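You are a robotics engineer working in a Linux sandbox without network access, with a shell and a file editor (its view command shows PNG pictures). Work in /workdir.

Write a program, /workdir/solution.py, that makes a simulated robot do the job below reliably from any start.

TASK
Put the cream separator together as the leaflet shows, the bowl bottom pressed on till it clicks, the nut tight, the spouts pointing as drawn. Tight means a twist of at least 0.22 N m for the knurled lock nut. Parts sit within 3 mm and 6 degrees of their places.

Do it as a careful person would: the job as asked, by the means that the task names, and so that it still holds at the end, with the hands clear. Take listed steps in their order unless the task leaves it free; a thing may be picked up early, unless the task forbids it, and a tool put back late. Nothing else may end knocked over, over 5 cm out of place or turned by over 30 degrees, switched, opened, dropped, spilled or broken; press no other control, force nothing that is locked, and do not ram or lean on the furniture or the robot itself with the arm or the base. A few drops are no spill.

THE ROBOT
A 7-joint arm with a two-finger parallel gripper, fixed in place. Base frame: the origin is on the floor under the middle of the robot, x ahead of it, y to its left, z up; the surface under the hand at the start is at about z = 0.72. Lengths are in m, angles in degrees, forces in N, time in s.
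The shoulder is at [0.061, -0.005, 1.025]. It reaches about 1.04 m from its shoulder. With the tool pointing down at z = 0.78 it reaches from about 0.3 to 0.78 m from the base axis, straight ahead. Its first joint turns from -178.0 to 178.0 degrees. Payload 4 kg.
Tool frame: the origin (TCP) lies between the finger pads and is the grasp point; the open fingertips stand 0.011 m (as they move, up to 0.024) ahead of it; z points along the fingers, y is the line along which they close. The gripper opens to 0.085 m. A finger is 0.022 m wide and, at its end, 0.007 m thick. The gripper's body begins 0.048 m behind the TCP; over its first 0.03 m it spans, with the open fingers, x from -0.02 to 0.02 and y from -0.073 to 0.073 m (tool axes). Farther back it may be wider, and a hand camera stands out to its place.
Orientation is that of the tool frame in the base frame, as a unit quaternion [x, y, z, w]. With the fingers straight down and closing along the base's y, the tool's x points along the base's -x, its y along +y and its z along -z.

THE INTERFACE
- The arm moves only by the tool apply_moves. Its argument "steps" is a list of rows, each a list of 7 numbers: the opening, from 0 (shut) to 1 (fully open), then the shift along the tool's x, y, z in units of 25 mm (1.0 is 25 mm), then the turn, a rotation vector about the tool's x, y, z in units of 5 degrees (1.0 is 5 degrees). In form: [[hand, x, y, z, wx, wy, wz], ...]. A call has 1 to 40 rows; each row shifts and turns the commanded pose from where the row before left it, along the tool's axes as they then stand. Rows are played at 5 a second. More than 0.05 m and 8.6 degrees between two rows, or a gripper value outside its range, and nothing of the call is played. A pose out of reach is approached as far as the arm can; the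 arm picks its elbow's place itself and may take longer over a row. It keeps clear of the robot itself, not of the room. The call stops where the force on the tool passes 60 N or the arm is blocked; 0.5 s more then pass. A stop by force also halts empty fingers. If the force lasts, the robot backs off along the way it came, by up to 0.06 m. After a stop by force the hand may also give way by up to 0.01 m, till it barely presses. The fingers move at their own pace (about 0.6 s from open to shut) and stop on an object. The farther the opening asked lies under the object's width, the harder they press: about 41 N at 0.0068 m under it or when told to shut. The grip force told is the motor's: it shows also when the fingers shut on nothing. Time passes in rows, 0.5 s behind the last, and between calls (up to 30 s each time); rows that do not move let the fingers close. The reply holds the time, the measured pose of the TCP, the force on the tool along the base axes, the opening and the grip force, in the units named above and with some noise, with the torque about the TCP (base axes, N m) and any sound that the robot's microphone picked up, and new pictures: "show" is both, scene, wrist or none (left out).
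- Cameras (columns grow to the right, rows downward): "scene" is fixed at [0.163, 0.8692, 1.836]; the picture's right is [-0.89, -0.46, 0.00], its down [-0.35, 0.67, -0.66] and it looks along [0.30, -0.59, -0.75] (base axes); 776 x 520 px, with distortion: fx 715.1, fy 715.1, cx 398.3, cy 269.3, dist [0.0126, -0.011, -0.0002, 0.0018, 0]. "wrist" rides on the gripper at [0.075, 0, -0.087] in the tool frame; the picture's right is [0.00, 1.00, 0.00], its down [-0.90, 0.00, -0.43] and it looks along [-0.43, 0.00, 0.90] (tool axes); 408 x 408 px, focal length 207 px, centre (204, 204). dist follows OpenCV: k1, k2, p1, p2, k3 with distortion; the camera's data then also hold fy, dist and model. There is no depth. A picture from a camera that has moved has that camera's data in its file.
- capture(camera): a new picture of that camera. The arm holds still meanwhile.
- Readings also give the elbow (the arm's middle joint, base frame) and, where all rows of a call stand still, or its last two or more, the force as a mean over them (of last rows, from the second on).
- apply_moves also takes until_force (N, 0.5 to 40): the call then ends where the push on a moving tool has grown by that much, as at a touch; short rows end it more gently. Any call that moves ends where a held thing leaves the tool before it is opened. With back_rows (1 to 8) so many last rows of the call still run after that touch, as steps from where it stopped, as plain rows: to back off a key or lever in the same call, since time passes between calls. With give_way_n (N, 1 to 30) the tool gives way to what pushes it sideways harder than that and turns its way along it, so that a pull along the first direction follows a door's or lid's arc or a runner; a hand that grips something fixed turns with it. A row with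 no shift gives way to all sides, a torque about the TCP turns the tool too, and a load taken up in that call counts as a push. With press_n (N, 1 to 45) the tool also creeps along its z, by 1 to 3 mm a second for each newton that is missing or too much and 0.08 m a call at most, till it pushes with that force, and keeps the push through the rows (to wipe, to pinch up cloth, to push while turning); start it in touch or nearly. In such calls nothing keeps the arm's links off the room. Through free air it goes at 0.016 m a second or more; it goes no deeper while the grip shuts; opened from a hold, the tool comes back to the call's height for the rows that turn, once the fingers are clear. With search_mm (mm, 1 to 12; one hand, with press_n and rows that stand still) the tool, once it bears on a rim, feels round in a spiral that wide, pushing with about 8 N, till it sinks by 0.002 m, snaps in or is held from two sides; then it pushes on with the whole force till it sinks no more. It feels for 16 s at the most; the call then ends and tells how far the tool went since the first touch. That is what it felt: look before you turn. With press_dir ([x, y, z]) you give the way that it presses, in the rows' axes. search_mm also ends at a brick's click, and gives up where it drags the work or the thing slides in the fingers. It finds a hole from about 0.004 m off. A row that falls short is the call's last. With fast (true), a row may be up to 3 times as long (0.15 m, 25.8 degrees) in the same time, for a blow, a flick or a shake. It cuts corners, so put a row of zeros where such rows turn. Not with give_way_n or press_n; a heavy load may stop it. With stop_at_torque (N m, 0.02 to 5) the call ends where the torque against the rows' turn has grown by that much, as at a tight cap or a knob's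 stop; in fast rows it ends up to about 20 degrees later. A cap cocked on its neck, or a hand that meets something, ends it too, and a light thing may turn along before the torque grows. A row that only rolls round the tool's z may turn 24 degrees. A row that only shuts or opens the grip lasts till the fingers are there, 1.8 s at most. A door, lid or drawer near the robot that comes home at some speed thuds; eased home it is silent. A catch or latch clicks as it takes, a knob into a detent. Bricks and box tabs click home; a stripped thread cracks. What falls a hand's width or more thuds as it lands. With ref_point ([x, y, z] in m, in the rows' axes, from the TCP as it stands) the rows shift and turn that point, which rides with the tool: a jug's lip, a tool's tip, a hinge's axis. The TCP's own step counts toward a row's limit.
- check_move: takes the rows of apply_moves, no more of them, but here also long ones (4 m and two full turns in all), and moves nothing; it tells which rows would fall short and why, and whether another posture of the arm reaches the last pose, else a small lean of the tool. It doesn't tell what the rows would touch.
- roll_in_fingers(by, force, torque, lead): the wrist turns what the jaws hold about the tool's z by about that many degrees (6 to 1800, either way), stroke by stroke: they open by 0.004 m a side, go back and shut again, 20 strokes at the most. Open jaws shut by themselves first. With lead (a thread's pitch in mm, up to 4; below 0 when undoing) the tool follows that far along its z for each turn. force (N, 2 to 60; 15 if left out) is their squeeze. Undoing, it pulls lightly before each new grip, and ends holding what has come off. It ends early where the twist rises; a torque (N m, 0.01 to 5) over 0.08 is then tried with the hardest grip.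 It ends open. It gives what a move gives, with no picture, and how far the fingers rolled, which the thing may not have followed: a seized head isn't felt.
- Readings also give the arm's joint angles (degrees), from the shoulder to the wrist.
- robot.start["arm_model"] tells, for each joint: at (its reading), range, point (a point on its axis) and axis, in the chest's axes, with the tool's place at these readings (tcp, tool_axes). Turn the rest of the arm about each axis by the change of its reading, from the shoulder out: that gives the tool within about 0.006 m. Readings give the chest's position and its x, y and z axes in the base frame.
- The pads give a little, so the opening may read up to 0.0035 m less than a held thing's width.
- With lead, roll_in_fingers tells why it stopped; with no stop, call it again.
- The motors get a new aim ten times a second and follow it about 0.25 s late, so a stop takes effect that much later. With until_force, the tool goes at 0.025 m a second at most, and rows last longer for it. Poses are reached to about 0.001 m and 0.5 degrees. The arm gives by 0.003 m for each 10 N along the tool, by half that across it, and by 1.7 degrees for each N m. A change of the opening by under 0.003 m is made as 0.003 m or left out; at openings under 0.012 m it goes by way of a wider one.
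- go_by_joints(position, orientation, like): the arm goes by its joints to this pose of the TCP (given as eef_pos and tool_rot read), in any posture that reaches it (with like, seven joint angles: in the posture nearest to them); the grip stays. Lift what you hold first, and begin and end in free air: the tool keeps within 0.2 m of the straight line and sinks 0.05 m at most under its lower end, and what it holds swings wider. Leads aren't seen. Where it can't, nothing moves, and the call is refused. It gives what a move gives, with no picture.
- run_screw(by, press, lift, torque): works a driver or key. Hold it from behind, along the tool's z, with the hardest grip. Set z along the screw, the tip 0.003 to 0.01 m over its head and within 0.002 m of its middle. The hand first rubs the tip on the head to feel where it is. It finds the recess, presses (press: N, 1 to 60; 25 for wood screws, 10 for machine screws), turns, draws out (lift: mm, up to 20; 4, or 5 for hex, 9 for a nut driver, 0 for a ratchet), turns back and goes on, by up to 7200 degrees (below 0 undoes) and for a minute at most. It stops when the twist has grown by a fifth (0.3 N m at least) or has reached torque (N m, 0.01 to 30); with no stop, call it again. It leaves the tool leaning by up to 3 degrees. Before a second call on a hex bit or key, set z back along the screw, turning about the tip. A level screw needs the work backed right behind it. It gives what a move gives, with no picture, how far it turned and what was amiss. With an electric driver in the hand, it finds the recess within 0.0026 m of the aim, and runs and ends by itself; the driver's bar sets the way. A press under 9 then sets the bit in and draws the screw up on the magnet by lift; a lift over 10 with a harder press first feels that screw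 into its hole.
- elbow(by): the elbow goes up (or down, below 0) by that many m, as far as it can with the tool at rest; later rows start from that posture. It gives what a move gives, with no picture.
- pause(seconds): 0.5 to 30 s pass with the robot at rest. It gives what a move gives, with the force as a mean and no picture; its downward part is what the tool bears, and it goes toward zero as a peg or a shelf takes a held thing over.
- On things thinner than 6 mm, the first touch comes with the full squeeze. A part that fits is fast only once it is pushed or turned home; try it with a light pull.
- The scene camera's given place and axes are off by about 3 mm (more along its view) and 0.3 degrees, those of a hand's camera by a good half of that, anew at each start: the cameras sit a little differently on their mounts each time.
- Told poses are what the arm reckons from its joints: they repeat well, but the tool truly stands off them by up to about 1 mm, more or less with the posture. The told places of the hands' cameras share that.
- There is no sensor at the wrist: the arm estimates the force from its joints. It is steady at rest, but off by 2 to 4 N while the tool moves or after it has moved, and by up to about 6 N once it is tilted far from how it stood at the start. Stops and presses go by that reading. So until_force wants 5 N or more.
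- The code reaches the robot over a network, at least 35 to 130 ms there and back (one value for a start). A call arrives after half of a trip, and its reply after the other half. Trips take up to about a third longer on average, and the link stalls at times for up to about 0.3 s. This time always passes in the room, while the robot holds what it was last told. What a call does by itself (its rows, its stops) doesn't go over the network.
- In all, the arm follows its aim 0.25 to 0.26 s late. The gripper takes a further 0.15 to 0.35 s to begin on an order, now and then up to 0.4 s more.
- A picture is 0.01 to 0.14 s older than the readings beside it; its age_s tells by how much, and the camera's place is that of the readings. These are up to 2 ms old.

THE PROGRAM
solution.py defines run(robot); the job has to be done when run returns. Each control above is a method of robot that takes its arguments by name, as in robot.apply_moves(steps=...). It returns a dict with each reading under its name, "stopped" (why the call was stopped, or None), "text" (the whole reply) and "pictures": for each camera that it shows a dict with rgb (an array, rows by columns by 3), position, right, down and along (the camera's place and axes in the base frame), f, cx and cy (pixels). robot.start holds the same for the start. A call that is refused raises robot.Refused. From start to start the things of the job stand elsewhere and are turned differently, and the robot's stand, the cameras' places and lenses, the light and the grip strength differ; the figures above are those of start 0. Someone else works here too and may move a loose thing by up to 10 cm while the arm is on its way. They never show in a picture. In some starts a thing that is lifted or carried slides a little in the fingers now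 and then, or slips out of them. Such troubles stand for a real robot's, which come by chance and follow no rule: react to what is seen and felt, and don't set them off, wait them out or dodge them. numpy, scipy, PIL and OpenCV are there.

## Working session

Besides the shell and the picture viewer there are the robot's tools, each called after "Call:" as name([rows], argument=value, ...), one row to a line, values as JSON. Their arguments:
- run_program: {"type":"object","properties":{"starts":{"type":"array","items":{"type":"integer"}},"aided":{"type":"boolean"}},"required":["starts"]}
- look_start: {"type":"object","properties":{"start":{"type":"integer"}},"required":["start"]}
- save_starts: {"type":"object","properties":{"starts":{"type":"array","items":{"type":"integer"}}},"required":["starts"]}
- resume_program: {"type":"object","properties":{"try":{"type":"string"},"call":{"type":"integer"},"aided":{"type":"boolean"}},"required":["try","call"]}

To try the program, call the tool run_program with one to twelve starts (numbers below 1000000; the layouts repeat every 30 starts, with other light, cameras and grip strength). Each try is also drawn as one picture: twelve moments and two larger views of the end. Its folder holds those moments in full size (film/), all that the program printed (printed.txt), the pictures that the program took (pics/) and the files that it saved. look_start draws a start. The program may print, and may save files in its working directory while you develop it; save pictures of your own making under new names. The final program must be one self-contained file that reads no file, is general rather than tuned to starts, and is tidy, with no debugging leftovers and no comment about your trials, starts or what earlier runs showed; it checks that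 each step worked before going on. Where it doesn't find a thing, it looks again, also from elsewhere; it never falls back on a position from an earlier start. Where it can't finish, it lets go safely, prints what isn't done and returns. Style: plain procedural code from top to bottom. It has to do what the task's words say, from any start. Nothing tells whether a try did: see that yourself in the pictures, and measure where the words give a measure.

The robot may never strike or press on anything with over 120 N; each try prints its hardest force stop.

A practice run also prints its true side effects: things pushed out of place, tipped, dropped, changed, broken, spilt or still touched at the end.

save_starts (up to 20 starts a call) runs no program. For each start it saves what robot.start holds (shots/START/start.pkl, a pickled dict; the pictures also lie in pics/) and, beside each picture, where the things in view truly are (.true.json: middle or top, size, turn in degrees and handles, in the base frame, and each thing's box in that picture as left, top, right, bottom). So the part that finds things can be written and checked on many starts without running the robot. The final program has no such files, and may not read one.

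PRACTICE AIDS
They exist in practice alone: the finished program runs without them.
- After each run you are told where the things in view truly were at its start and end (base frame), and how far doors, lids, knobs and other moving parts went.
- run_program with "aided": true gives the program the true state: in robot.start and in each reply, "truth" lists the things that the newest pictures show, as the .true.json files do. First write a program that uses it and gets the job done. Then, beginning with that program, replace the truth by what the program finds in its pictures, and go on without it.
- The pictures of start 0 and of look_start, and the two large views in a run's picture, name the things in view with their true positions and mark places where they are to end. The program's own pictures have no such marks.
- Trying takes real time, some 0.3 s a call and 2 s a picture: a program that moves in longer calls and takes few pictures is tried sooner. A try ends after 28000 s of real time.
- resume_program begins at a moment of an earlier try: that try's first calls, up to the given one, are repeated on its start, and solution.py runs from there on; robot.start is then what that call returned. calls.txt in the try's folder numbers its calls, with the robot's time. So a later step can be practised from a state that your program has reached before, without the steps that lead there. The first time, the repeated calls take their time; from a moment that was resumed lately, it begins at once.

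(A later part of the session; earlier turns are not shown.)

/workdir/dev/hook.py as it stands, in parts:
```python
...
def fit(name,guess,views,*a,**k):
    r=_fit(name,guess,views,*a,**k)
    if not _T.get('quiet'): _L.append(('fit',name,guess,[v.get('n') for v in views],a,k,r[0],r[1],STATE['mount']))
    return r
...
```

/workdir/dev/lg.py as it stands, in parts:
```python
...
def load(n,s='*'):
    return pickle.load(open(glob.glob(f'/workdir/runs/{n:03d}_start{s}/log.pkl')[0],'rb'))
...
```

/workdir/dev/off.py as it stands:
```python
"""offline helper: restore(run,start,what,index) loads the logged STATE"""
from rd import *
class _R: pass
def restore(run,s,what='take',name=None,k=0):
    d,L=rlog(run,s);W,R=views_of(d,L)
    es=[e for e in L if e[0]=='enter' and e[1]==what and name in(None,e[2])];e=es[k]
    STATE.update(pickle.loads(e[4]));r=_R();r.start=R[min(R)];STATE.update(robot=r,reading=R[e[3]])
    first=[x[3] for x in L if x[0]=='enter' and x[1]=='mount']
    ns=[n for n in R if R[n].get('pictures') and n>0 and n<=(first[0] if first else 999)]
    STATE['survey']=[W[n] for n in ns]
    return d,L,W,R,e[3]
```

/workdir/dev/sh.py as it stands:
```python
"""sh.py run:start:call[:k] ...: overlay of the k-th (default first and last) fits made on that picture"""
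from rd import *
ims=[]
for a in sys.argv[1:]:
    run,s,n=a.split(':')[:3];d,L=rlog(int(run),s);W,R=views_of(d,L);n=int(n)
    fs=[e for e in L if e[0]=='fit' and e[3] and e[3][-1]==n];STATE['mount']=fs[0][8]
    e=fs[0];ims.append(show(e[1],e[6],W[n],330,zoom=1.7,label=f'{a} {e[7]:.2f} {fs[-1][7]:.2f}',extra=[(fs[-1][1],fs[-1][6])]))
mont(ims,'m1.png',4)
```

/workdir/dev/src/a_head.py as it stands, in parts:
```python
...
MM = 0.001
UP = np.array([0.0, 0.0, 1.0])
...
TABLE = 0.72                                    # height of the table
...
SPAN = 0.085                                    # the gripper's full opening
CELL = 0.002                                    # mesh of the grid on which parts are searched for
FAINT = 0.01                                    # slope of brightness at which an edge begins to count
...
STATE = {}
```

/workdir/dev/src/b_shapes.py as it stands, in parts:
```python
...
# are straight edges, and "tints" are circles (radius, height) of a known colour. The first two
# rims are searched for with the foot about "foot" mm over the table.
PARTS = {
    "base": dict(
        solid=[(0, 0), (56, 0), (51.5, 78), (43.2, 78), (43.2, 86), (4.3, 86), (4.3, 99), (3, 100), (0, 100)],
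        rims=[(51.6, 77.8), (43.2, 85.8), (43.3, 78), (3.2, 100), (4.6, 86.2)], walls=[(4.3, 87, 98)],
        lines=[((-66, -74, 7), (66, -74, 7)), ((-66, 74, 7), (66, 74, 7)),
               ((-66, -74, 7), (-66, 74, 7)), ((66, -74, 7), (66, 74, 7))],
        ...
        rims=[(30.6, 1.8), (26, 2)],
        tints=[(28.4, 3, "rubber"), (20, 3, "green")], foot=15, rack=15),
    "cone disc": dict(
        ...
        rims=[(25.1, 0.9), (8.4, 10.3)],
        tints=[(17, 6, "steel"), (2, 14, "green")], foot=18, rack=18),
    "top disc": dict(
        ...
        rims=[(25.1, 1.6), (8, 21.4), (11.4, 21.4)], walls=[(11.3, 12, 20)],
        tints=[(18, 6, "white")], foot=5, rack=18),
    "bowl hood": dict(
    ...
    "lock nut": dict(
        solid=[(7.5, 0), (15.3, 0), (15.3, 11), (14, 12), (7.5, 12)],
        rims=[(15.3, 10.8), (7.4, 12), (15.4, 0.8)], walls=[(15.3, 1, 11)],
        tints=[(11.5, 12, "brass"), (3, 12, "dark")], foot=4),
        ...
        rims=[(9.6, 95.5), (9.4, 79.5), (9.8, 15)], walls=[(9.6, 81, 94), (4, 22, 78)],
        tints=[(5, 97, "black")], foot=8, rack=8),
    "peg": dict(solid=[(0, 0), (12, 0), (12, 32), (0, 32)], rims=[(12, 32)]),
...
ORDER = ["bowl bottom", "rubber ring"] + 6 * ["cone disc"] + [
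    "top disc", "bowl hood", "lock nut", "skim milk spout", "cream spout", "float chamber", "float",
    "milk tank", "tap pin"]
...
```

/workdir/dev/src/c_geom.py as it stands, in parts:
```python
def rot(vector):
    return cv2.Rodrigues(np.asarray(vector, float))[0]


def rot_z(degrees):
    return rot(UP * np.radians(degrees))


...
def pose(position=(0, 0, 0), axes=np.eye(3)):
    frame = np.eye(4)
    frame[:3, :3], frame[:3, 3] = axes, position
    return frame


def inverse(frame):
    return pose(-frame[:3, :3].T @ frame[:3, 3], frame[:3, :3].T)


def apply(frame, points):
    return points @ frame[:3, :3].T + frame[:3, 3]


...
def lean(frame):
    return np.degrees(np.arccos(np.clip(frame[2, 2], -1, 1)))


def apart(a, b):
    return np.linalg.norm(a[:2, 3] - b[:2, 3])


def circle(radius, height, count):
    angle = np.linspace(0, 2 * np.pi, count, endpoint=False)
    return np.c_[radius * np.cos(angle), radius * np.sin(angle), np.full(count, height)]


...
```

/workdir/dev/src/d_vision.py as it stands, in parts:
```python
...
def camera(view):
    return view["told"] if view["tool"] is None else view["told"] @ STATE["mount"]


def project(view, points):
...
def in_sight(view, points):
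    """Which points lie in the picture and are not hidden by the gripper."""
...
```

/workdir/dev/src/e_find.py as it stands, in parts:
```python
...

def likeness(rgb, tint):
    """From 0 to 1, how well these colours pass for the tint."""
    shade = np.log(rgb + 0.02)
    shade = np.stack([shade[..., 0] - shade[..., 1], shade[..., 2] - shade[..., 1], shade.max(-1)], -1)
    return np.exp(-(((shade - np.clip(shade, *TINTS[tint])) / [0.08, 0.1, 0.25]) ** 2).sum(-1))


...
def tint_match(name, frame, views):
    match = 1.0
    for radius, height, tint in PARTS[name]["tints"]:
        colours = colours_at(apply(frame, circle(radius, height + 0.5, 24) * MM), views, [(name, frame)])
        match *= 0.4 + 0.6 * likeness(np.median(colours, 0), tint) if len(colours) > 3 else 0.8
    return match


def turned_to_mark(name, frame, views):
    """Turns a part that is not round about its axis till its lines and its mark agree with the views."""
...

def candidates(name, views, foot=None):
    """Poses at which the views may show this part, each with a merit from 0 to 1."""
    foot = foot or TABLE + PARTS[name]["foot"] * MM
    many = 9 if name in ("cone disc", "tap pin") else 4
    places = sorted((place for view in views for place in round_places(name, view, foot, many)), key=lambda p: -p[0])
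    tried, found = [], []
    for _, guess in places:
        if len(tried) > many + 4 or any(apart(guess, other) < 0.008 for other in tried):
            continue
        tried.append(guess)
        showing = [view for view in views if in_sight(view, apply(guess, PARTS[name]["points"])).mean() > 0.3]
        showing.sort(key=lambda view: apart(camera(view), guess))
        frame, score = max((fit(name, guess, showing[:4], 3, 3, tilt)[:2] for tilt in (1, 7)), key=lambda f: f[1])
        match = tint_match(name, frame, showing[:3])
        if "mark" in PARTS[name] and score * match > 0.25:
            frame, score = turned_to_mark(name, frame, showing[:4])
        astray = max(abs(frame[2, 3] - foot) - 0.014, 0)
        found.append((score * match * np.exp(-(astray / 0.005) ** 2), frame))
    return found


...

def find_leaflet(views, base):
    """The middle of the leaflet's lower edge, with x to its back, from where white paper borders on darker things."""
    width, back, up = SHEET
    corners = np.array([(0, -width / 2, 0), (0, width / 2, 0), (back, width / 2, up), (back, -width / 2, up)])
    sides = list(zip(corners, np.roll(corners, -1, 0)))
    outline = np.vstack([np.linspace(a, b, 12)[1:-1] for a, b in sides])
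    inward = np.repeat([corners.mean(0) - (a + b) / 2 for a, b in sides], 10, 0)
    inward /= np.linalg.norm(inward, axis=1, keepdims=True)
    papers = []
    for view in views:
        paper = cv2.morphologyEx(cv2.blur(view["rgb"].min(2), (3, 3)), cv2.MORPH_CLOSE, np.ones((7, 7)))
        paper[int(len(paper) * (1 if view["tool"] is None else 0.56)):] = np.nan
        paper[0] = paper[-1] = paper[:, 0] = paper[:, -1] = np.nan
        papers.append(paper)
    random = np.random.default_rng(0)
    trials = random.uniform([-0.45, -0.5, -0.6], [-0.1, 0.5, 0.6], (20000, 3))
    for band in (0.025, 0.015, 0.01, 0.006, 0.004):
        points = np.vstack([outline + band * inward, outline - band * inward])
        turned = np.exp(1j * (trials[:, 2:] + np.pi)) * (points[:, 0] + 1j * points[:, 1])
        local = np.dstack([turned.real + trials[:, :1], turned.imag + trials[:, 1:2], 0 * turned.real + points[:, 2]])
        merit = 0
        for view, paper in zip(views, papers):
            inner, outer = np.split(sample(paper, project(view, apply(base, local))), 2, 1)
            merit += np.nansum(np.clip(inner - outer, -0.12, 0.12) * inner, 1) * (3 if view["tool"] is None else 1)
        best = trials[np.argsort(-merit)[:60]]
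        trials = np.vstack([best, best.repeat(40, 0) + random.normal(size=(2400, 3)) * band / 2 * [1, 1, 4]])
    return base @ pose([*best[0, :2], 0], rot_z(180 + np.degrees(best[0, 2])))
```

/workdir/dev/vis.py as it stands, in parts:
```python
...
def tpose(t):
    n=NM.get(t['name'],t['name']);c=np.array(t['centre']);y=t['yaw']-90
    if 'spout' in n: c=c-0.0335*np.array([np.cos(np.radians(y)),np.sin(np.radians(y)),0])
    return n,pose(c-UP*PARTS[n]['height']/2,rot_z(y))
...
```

View /workdir/dev/m1.png

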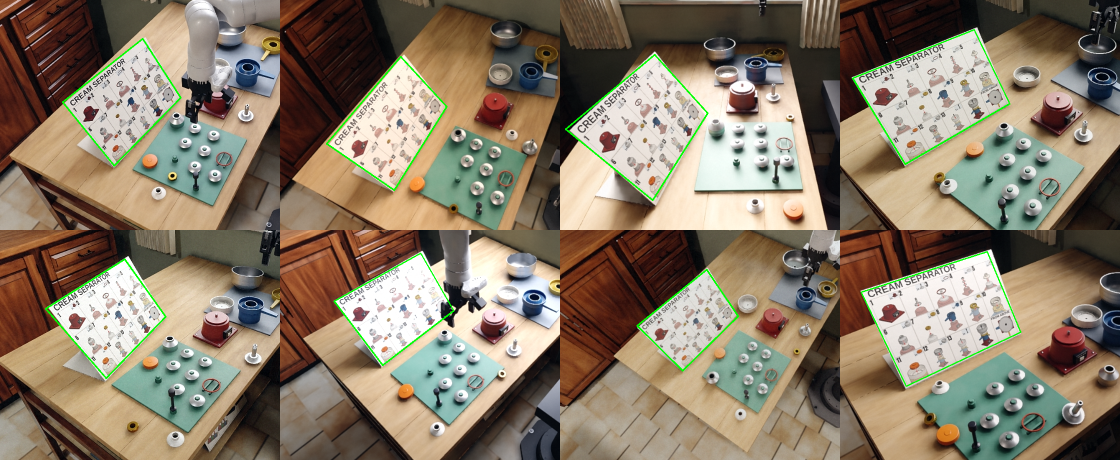

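```bash
cd /workdir/dev; cp -r src src_v1
python3 - <<'P'
f='src/e_find.py';t=open(f).read()
a=t.index('def likeness(');b=t.index('def candidates(');c=t.index('def find_leaflet')
t=t[a:b]+'''def scan(views, corner, size):
    """What the views show in each cell of a box: its colour, and a quadratic form that tells edges by direction."""
    rows, columns, layers = np.int32(np.array(size) / CELL)
    flat = np.dstack([*np.meshgrid(np.arange(rows), np.arange(columns), indexing="ij"), np.zeros((rows, columns))])
    cells = np.zeros((layers, rows * columns, 10), np.float32)
    for view in views:
        field = ((view["dx"] + 1j * view["dy"]) ** 2).sum(2)
        field /= abs(field) + (1.5 * FAINT) ** 2
        image = np.dstack([cv2.GaussianBlur(np.dstack([field.real, field.imag]), (0, 0), 0.7), view["rgb"]])
        to_box = (inverse(corner) @ camera(view))[:3, :3].T
        for layer in range(layers):
            points = apply(corner, (flat.reshape(-1, 3) + UP * layer) * CELL)
            local = apply(inverse(camera(view)), points)
            shown = np.nonzero((abs(local[:, :2]) < local[:, 2:]).all(1) & (local[:, 2] > 0.05))[0]
            shown = shown[in_sight(view, points[shown])]
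            local, (column, row) = local[shown], np.int32(np.rint(project(view, points[shown]))).T
            cosine, sine = image[row, column, :2].T[..., None]
            a, b = (to_box[i] - local[:, i:i + 1] / local[:, 2:] * to_box[2] for i in (0, 1))
            form = (cosine * (paired(b, b) - paired(a, a)) - sine * (paired(a, b) + paired(b, a)))
            form *= 2 / (a * a + b * b).sum(1, keepdims=True)
            weight = (local * local).sum(1, keepdims=True) ** -2.5
            cells[layer, shown] += weight * np.c_[form, image[row, column, 2:], np.ones(len(shown))]
    cells = (cells[..., :9] / (cells[..., 9:] + 20)).reshape(layers, rows, columns, 9)
    return dict(corner=corner, views=views, edges=cells[..., :6].copy(), rgb=cells[..., 6:].copy())


def paired(a, b):
    return a[..., [0, 1, 2, 0, 0, 1]] * b[..., [0, 1, 2, 1, 2, 2]]


def leanings(tilts):
    """Orientations that lean by these angles to all sides."""
    return [rot_z(side) @ rot([0, np.radians(tilt), 0]) @ rot_z(-side) for tilt in tilts
            for side in np.linspace(0, 360, int(np.clip(tilt / 1.5, 1, 24)), endpoint=False)]


def likely_poses(name, box, feet, tilts, count):
    """The poses in the box, with the foot between these heights, where rims and colour are most like the part's."""
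    part = PARTS[name]
    low, high = (int((height - box["corner"][2, 3]) / CELL + 0.5) for height in feet)

    def around(cells, point):
        x, y, z = np.int32(np.rint(point * MM / CELL))
        z = np.clip(z, -low, len(cells) - high - 1)
        return cells[low + z:high + z + 1], (-x, -y)

    tinted = np.float32(likeness(box["rgb"], part["tints"][0][2]))
    spots = np.vstack([circle(radius, height, 6) for radius, height, tint in part["tints"]
                       if tint == part["tints"][0][2]])
    rims = [circle(*part["rims"][0], 20), circle(*part["rims"][1], 10)]
    along = np.vstack([np.cross(UP, rim) / np.hypot(*rim[0, :2]) for rim in rims])
    turns, merits, layers = leanings(tilts), [], []
    for turn in turns:
        edges = colour = 0
        for point, way in zip(np.vstack(rims) @ turn.T, along @ turn.T):
            cells, shift = around(box["edges"], point)
            edges += np.roll(cells @ np.float32(paired(way, way) * [1, 1, 1, 2, 2, 2]), shift, (1, 2))
        for point in spots @ turn.T:
            colour += np.roll(*around(tinted, point), (1, 2))
        merit = (edges / len(along) + 0.05) * (0.3 + 0.7 * np.minimum(1.3 * colour / len(spots), 1))
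        merits.append(merit.max(0))
        layers.append(merit.argmax(0))
    merit, turn = np.max(merits, 0), np.argmax(merits, 0)
    peaks = sorted(zip(*np.nonzero(merit == maximum_filter(merit, 7))), key=lambda cell: -merit[cell])[:count]
    return [box["corner"] @ pose(np.array([*cell, low + layers[turn[cell]][cell]]) * CELL, turns[turn[cell]])
            for cell in peaks]


def candidates(name, box, feet=None, tilts=(0, 9, 18)):
    """Poses at which the box may hold this part, each with a merit from 0 to 1."""
    feet = feet or TABLE + np.array(PARTS[name]["feet"]) * MM
    found = []
    for guess in likely_poses(name, box, feet, tilts, 12 if name in ("cone disc", "top disc", "tap pin") else 6):
        showing = [view for view in box["views"] if in_sight(view, apply(guess, PARTS[name]["points"])).mean() > 0.3]
        showing.sort(key=lambda view: apart(camera(view), guess))
        level = pose(apply(guess, UP * PARTS[name]["height"] / 2) - UP * PARTS[name]["height"] / 2)
        frame, score = max((fit(name, start, showing[:4], 3, 3, tilt)[:2] for start, tilt in ((level, 2), (guess, 6))),
                           key=lambda result: result[1])
        match = tint_match(name, frame, showing[:3])
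        if "mark" in PARTS[name] and score * match > 0.25:
            frame, score = turned_to_mark(name, frame, showing[:4])
        astray = max(abs(frame[2, 3] - np.clip(frame[2, 3], *feet)) - 0.005, 0)
        found.append((score * match * np.exp(-(astray / 0.005) ** 2), frame))
    return [(merit, frame) for merit, frame in found if merit > 0.25]


def find_parts(names, box):
    """Shares out the round things in the box among these parts; gives each one's pose, or None."""
    places = []
    entries = [(merit, name, frame) for name in dict.fromkeys(names) for merit, frame in candidates(name, box)]
    for merit, name, frame in sorted(entries, key=lambda entry: -entry[0]):
        for place in places:
            first, (_, there) = next(iter(place.items()))
            if apart(frame, there) < 0.9 * max(PARTS[name]["radius"], PARTS[first]["radius"]):
                place.setdefault(name, (merit, frame))
                break
        else:
            places.append({name: (merit, frame)})
    merits = np.array([[place.get(name, [0])[0] for place in places] + [0.01] * len(names) for name in names])
    chosen = linear_sum_assignment(merits, maximize=True)[1]
    return [places[i][name][1] if i < len(places) else None for name, i in zip(names, chosen)]


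'''+t[c:]
open(f,'w').write(t)
import re
f='src/b_shapes.py';t=open(f).read()
t=t.replace('foot=0)','feet=(0, 0))').replace('foot=15,','feet=(15, 15),').replace('foot=18,','feet=(18, 18),').replace('foot=5, rack=18','feet=(0, 18), rack=18').replace('foot=8,','feet=(6, 9),')
t=re.sub(r'foot=\d+\)','feet=(0, 8))',t)
t=t.replace('rims are searched for with the foot about "foot" mm over the table.','rims are searched for with the foot between the heights "feet"; some parts start on a "rack".')
t=t.replace('''solid=[(7.5, 0), (15.3, 0), (15.3, 11), (14, 12), (7.5, 12)],
        rims=[(15.3, 10.8), (7.4, 12), (15.4, 0.8)], walls=[(15.3, 1, 11)],''','''solid=[(7.8, 0), (15.7, 0), (15.7, 11), (14.5, 12), (7.8, 12)],
        rims=[(15.7, 11), (7.7, 12), (15.7, 0.8)], walls=[(15.7, 1, 11)],''')
t=t.replace('tints=[(5, 97, "black")]','tints=[(5, 97, "black"), (2, 60, "black"), (2, 35, "black")]')
open(f,'w').write(t)
f='src/a_head.py';t=open(f).read();t=t.replace('CELL = 0.002','CELL = 0.003');open(f,'w').write(t)
P
cat > t15.py <<'P'
from off import *
import time
def truth_of(s):
    return [tpose(t) for t in json.load(open(f'/workdir/shots/{int(s)%30}/pics/000_scene.true.json'))['things'] if NM.get(t['name'],t['name']) in PARTS]
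for a in sys.argv[1:]:
    run,s=a.split(':');d,L,W,R,n=restore(int(run),s,'mount');vs=STATE['survey'][:9];t=time.time()
    box=scan(vs,STATE['table']@pose([-0.36,-0.63,0]),(0.63,1.26,0.12));t1=time.time()
    _c=candidates;C={}
    def candidates(n,*a,**k): C[n]=_c(n,*a,**k);return C[n]
    import vis;vis.candidates=candidates
    fs=find_parts(['base']+ORDER,box);vis.candidates=candidates=_c;T=truth_of(s);o=[]
    for nm,f in zip(['base']+ORDER,fs):
        if f is None: o.append(nm+' MISSING');continue
        c=lambda g:apply(g,UP*PARTS[nm]['height']/2);e=[np.linalg.norm(c(f)-c(g))*1000 for m,g in T if m==nm]
        m=[m for m,g in C[nm] if g is f][0];rival=max([m for m,g in C[nm] if all(h is None or apart(g,h)>0.01 for k,h in zip(['base']+ORDER,fs) if k==nm)]+[0])
        if not e or min(e)>5 or m<0.45 or m-rival<0.1: o.append(f"{nm} e{min(e+[999]):.0f} m{m:.2f}/{rival:.2f} l{lean(f):.0f}")
    print(a,f'{t1-t:.0f}+{time.time()-t1:.0f}s',o,flush=True)
P
(python3 t15.py 18:8 18:2 18:0 18:1 & python3 t15.py 18:3 18:4 18:6 18:7; wait) 2>&1 | tail -30
```

```text
18:8 34+33s ['bowl bottom e999 m0.55/0.00 l19', 'lock nut e999 m0.59/0.00 l1', 'tap pin e2 m0.46/0.43 l1']
18:3 35+33s ['bowl bottom e999 m0.56/0.00 l0', 'lock nut e999 m0.57/0.00 l1', 'tap pin e1 m0.42/0.27 l1']
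18:4 37+34s ['bowl bottom e999 m0.46/0.30 l1', 'lock nut e999 m0.67/0.00 l0', 'tap pin e3 m0.40/0.00 l1']
18:2 38+37s ['bowl bottom e999 m0.62/0.00 l0', 'top disc e1 m0.52/0.49 l1', 'lock nut e999 m0.67/0.00 l1', 'tap pin e1 m0.45/0.25 l1']
18:6 44+33s ['bowl bottom e999 m0.55/0.00 l1', 'lock nut e999 m0.53/0.00 l12', 'skim milk spout e5 m0.42/0.00 l6', 'float chamber e2 m0.44/0.48 l1', 'tap pin e2 m0.43/0.00 l1']
18:0 45+40s ['bowl bottom e999 m0.57/0.37 l1', 'lock nut e999 m0.76/0.00 l4', 'tap pin e1 m0.41/0.00 l0']
18:7 36+32s ['bowl bottom e999 m0.45/0.31 l0', 'top disc e1 m0.63/0.57 l2', 'lock nut e999 m0.69/0.00 l1', 'tap pin e3 m0.45/0.00 l1']
18:1 36+27s ['bowl bottom e999 m0.44/0.26 l1', 'top disc e1 m0.64/0.55 l1', 'lock nut e999 m0.66/0.00 l3', 'tap pin e1 m0.43/0.00 l0']
```

```bash
cd /workdir/dev; ls -la . src; wc -l src/*.py; cat build.sh; cat hook.py
```

```text
.:
total 1364676
drwxr-xr-x 4 agent agent       4096 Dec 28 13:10 .
drwxr-xr-x 7 agent agent       4096 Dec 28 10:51 ..
-rw-r--r-- 1 agent agent       7575 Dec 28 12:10 _res.py
-rwxr-xr-x 1 agent agent        350 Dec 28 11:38 build.sh
-rw-r--r-- 1 agent agent 1391423129 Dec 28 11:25 bundle.pkl
-rw-r--r-- 1 agent agent       4603 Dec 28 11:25 bundle.py
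-rw-r--r-- 1 agent agent     491275 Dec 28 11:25 cands.pkl
-rw-r--r-- 1 agent agent        541 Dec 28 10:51 ex1.py
-rw-r--r-- 1 agent agent       1519 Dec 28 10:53 ex2.py
-rw-r--r-- 1 agent agent        922 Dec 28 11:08 ex3.py
-rw-r--r-- 1 agent agent       1086 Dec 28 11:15 ex4.py
-rw-r--r-- 1 agent agent      35206 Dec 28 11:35 found.pkl
-rw-r--r-- 1 agent agent       1135 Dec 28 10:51 geo.py
-rw-r--r-- 1 agent agent        983 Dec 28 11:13 gm.py
-rw-r--r-- 1 agent agent       1904 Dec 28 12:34 hook.py
-rw-r--r-- 1 agent agent       1392 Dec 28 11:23 hough.py
-rw-r--r-- 1 agent agent       1807 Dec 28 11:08 kin.py
-rw-r--r-- 1 agent agent       1657 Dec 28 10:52 leaf.py
-rw-r--r-- 1 agent agent        265 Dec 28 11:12 lg.py
-rw-r--r-- 1 agent agent     983363 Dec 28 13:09 m1.png
-rw-r--r-- 1 agent agent    1303668 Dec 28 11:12 m2.png
-rw-r--r-- 1 agent agent    2975544 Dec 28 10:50 m3.png
-rw-r--r-- 1 agent agent        721 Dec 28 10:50 mont.py
-rw-r--r-- 1 agent agent        592 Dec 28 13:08 off.py
-rw-r--r-- 1 agent agent        570 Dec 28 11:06 p1.py
-rw-r--r-- 1 agent agent       3270 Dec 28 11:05 prof.py
-rw-r--r-- 1 agent agent        541 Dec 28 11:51 pv.py
-rwxr-xr-x 1 agent agent        176 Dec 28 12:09 r.sh
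-rw-r--r-- 1 agent agent       2263 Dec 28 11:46 rd.py
-rw-r--r-- 1 agent agent        979 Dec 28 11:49 res.py
-rw-r--r-- 1 agent agent        466 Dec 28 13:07 sh.py
-rw-r--r-- 1 agent agent       1204 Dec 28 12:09 sm.py
drwxr-xr-x 2 agent agent       4096 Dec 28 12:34 src
drwxr-xr-x 2 agent agent       4096 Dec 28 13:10 src_v1
-rw-r--r-- 1 agent agent        929 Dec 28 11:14 t1.py
-rw-r--r-- 1 agent agent       1182 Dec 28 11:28 t10.py
-rw-r--r-- 1 agent agent       1584 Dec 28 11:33 t11.py
-rw-r--r-- 1 agent agent       1050 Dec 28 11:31 t12.py
-rw-r--r-- 1 agent agent       1270 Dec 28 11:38 t13.py
-rw-r--r-- 1 agent agent        727 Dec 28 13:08 t14.py
-rw-r--r-- 1 agent agent       1173 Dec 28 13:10 t15.py
-rw-r--r-- 1 agent agent        828 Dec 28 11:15 t2.py
-rw-r--r-- 1 agent agent        415 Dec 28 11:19 t3.py
-rw-r--r-- 1 agent agent        905 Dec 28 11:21 t4.py
-rw-r--r-- 1 agent agent       1523 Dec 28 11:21 t5.py
-rw-r--r-- 1 agent agent        600 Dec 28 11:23 t6.py
-rw-r--r-- 1 agent agent       1092 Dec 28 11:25 t7.py
-rw-r--r-- 1 agent agent        775 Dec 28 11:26 t8.py
-rw-r--r-- 1 agent agent       2024 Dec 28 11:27 t9.py
-rw-r--r-- 1 agent agent       1838 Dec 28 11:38 vis.py
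-rw-r--r-- 1 agent agent        885 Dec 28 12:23 x1.py
-rw-r--r-- 1 agent agent       2357 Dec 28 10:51 xlib.py

src:
total 88
drwxr-xr-x 2 agent agent  4096 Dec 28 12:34 .
drwxr-xr-x 4 agent agent  4096 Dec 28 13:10 ..
-rw-r--r-- 1 agent agent  1374 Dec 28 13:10 a_head.py
-rw-r--r-- 1 agent agent  8955 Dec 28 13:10 b_shapes.py
-rw-r--r-- 1 agent agent  1882 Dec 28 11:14 c_geom.py
-rw-r--r-- 1 agent agent 11078 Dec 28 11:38 d_vision.py
-rw-r--r-- 1 agent agent  9905 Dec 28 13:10 e_find.py
-rw-r--r-- 1 agent agent  8372 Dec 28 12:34 f_arm.py
-rw-r--r-- 1 agent agent  4906 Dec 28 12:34 g_plan.py
-rw-r--r-- 1 agent agent  6649 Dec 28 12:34 h_look.py
-rw-r--r-- 1 agent agent  8012 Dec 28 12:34 i_steps.py
   27 src/a_head.py
  140 src/b_shapes.py
   67 src/c_geom.py
  202 src/d_vision.py
  174 src/e_find.py
  169 src/f_arm.py
   96 src/g_plan.py
  140 src/h_look.py
  188 src/i_steps.py
 1203 total
#!/bin/sh
# build.sh [extra files]: concatenates the sources (and development hooks) into solution.py
cd /workdir/dev
python3 - "$@" <<'P'
import glob,sys
t='\n\n\n'.join(open(f).read().strip('\n') for f in sorted(glob.glob('src/*.py')))+'\n'
for f in sys.argv[1:]: t+=open(f).read()
open('/workdir/solution.py','w').write(t);compile(t,'s','exec')
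P


# ---- development logging ----
import pickle as _pk, time as _tm
_L=[];_N=[0];_T={}
def _f(f): return f"({f[0,3]*1000:.1f},{f[1,3]*1000:.1f},{f[2,3]*1000:.1f})l{lean(f):.1f}h{heading(f):.0f}"
def _say(*a): _L.append(('say',' '.join(str(x) for x in a)))
def _slim(r): return {k:({c:{a:b for a,b in p.items() if a!='rgb'} for c,p in v.items()} if k=='pictures' and v else v) for k,v in r.items()}
_call=call
def call(control,**a):
    r=_call(control,**a);_N[0]+=1
    _L.append(('call',_N[0],control,a,_slim(r)))
    return r
_mv=make_view
def make_view(*a,**k): return dict(_mv(*a,**k),n=_N[0])
_fit=fit
def fit(name,guess,views,*a,**k):
    r=_fit(name,guess,views,*a,**k)
    if not _T.get('quiet'): _L.append(('fit',name,guess,[v.get('n') for v in views],a,k,r[0],r[1],STATE['mount']))
    return r
def _wrap(n,quiet=False,res=lambda r:r):
    f=globals()[n]
    def g(*a,**k):
        q=_T.get('quiet');_T['quiet']=quiet or q
        nm=a[0]['name'] if a and isinstance(a[0],dict) and 'name' in a[0] else ''
        if not quiet: _L.append(('enter',n,nm,_N[0],_pk.dumps({x:y for x,y in STATE.items() if x not in('robot','reading','survey')})))
        t=_tm.process_time();r=f(*a,**k);_T['quiet']=q
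        if not q: _say(n,nm,'->',res(r),f'cpu {_tm.process_time()-t:.1f}')
        if n in('put','survey'): _pk.dump(_L,open('log.pkl','wb'))
        return r
    globals()[n]=g
_wrap('survey');_wrap('take');_wrap('put');_wrap('calibrate',True);_wrap('find_parts',True,lambda r:[None if f is None else _f(f) for f in r])
_wrap('plan_grip',True,lambda r:None if r is None else _f(r@DOWN))
_wrap('find_again');_wrap('find_tower');_wrap('candidates',True,lambda r:[(round(float(m),2),_f(f)) for m,f in sorted(r,key=lambda c:-c[0])[:3]]);_wrap('mount')
_run=run
def run(robot):
    _L.append(('call',0,'start',{},_slim(robot.start)))
    try: _run(robot)
    finally: _pk.dump(_L,open('log.pkl','wb'))
```

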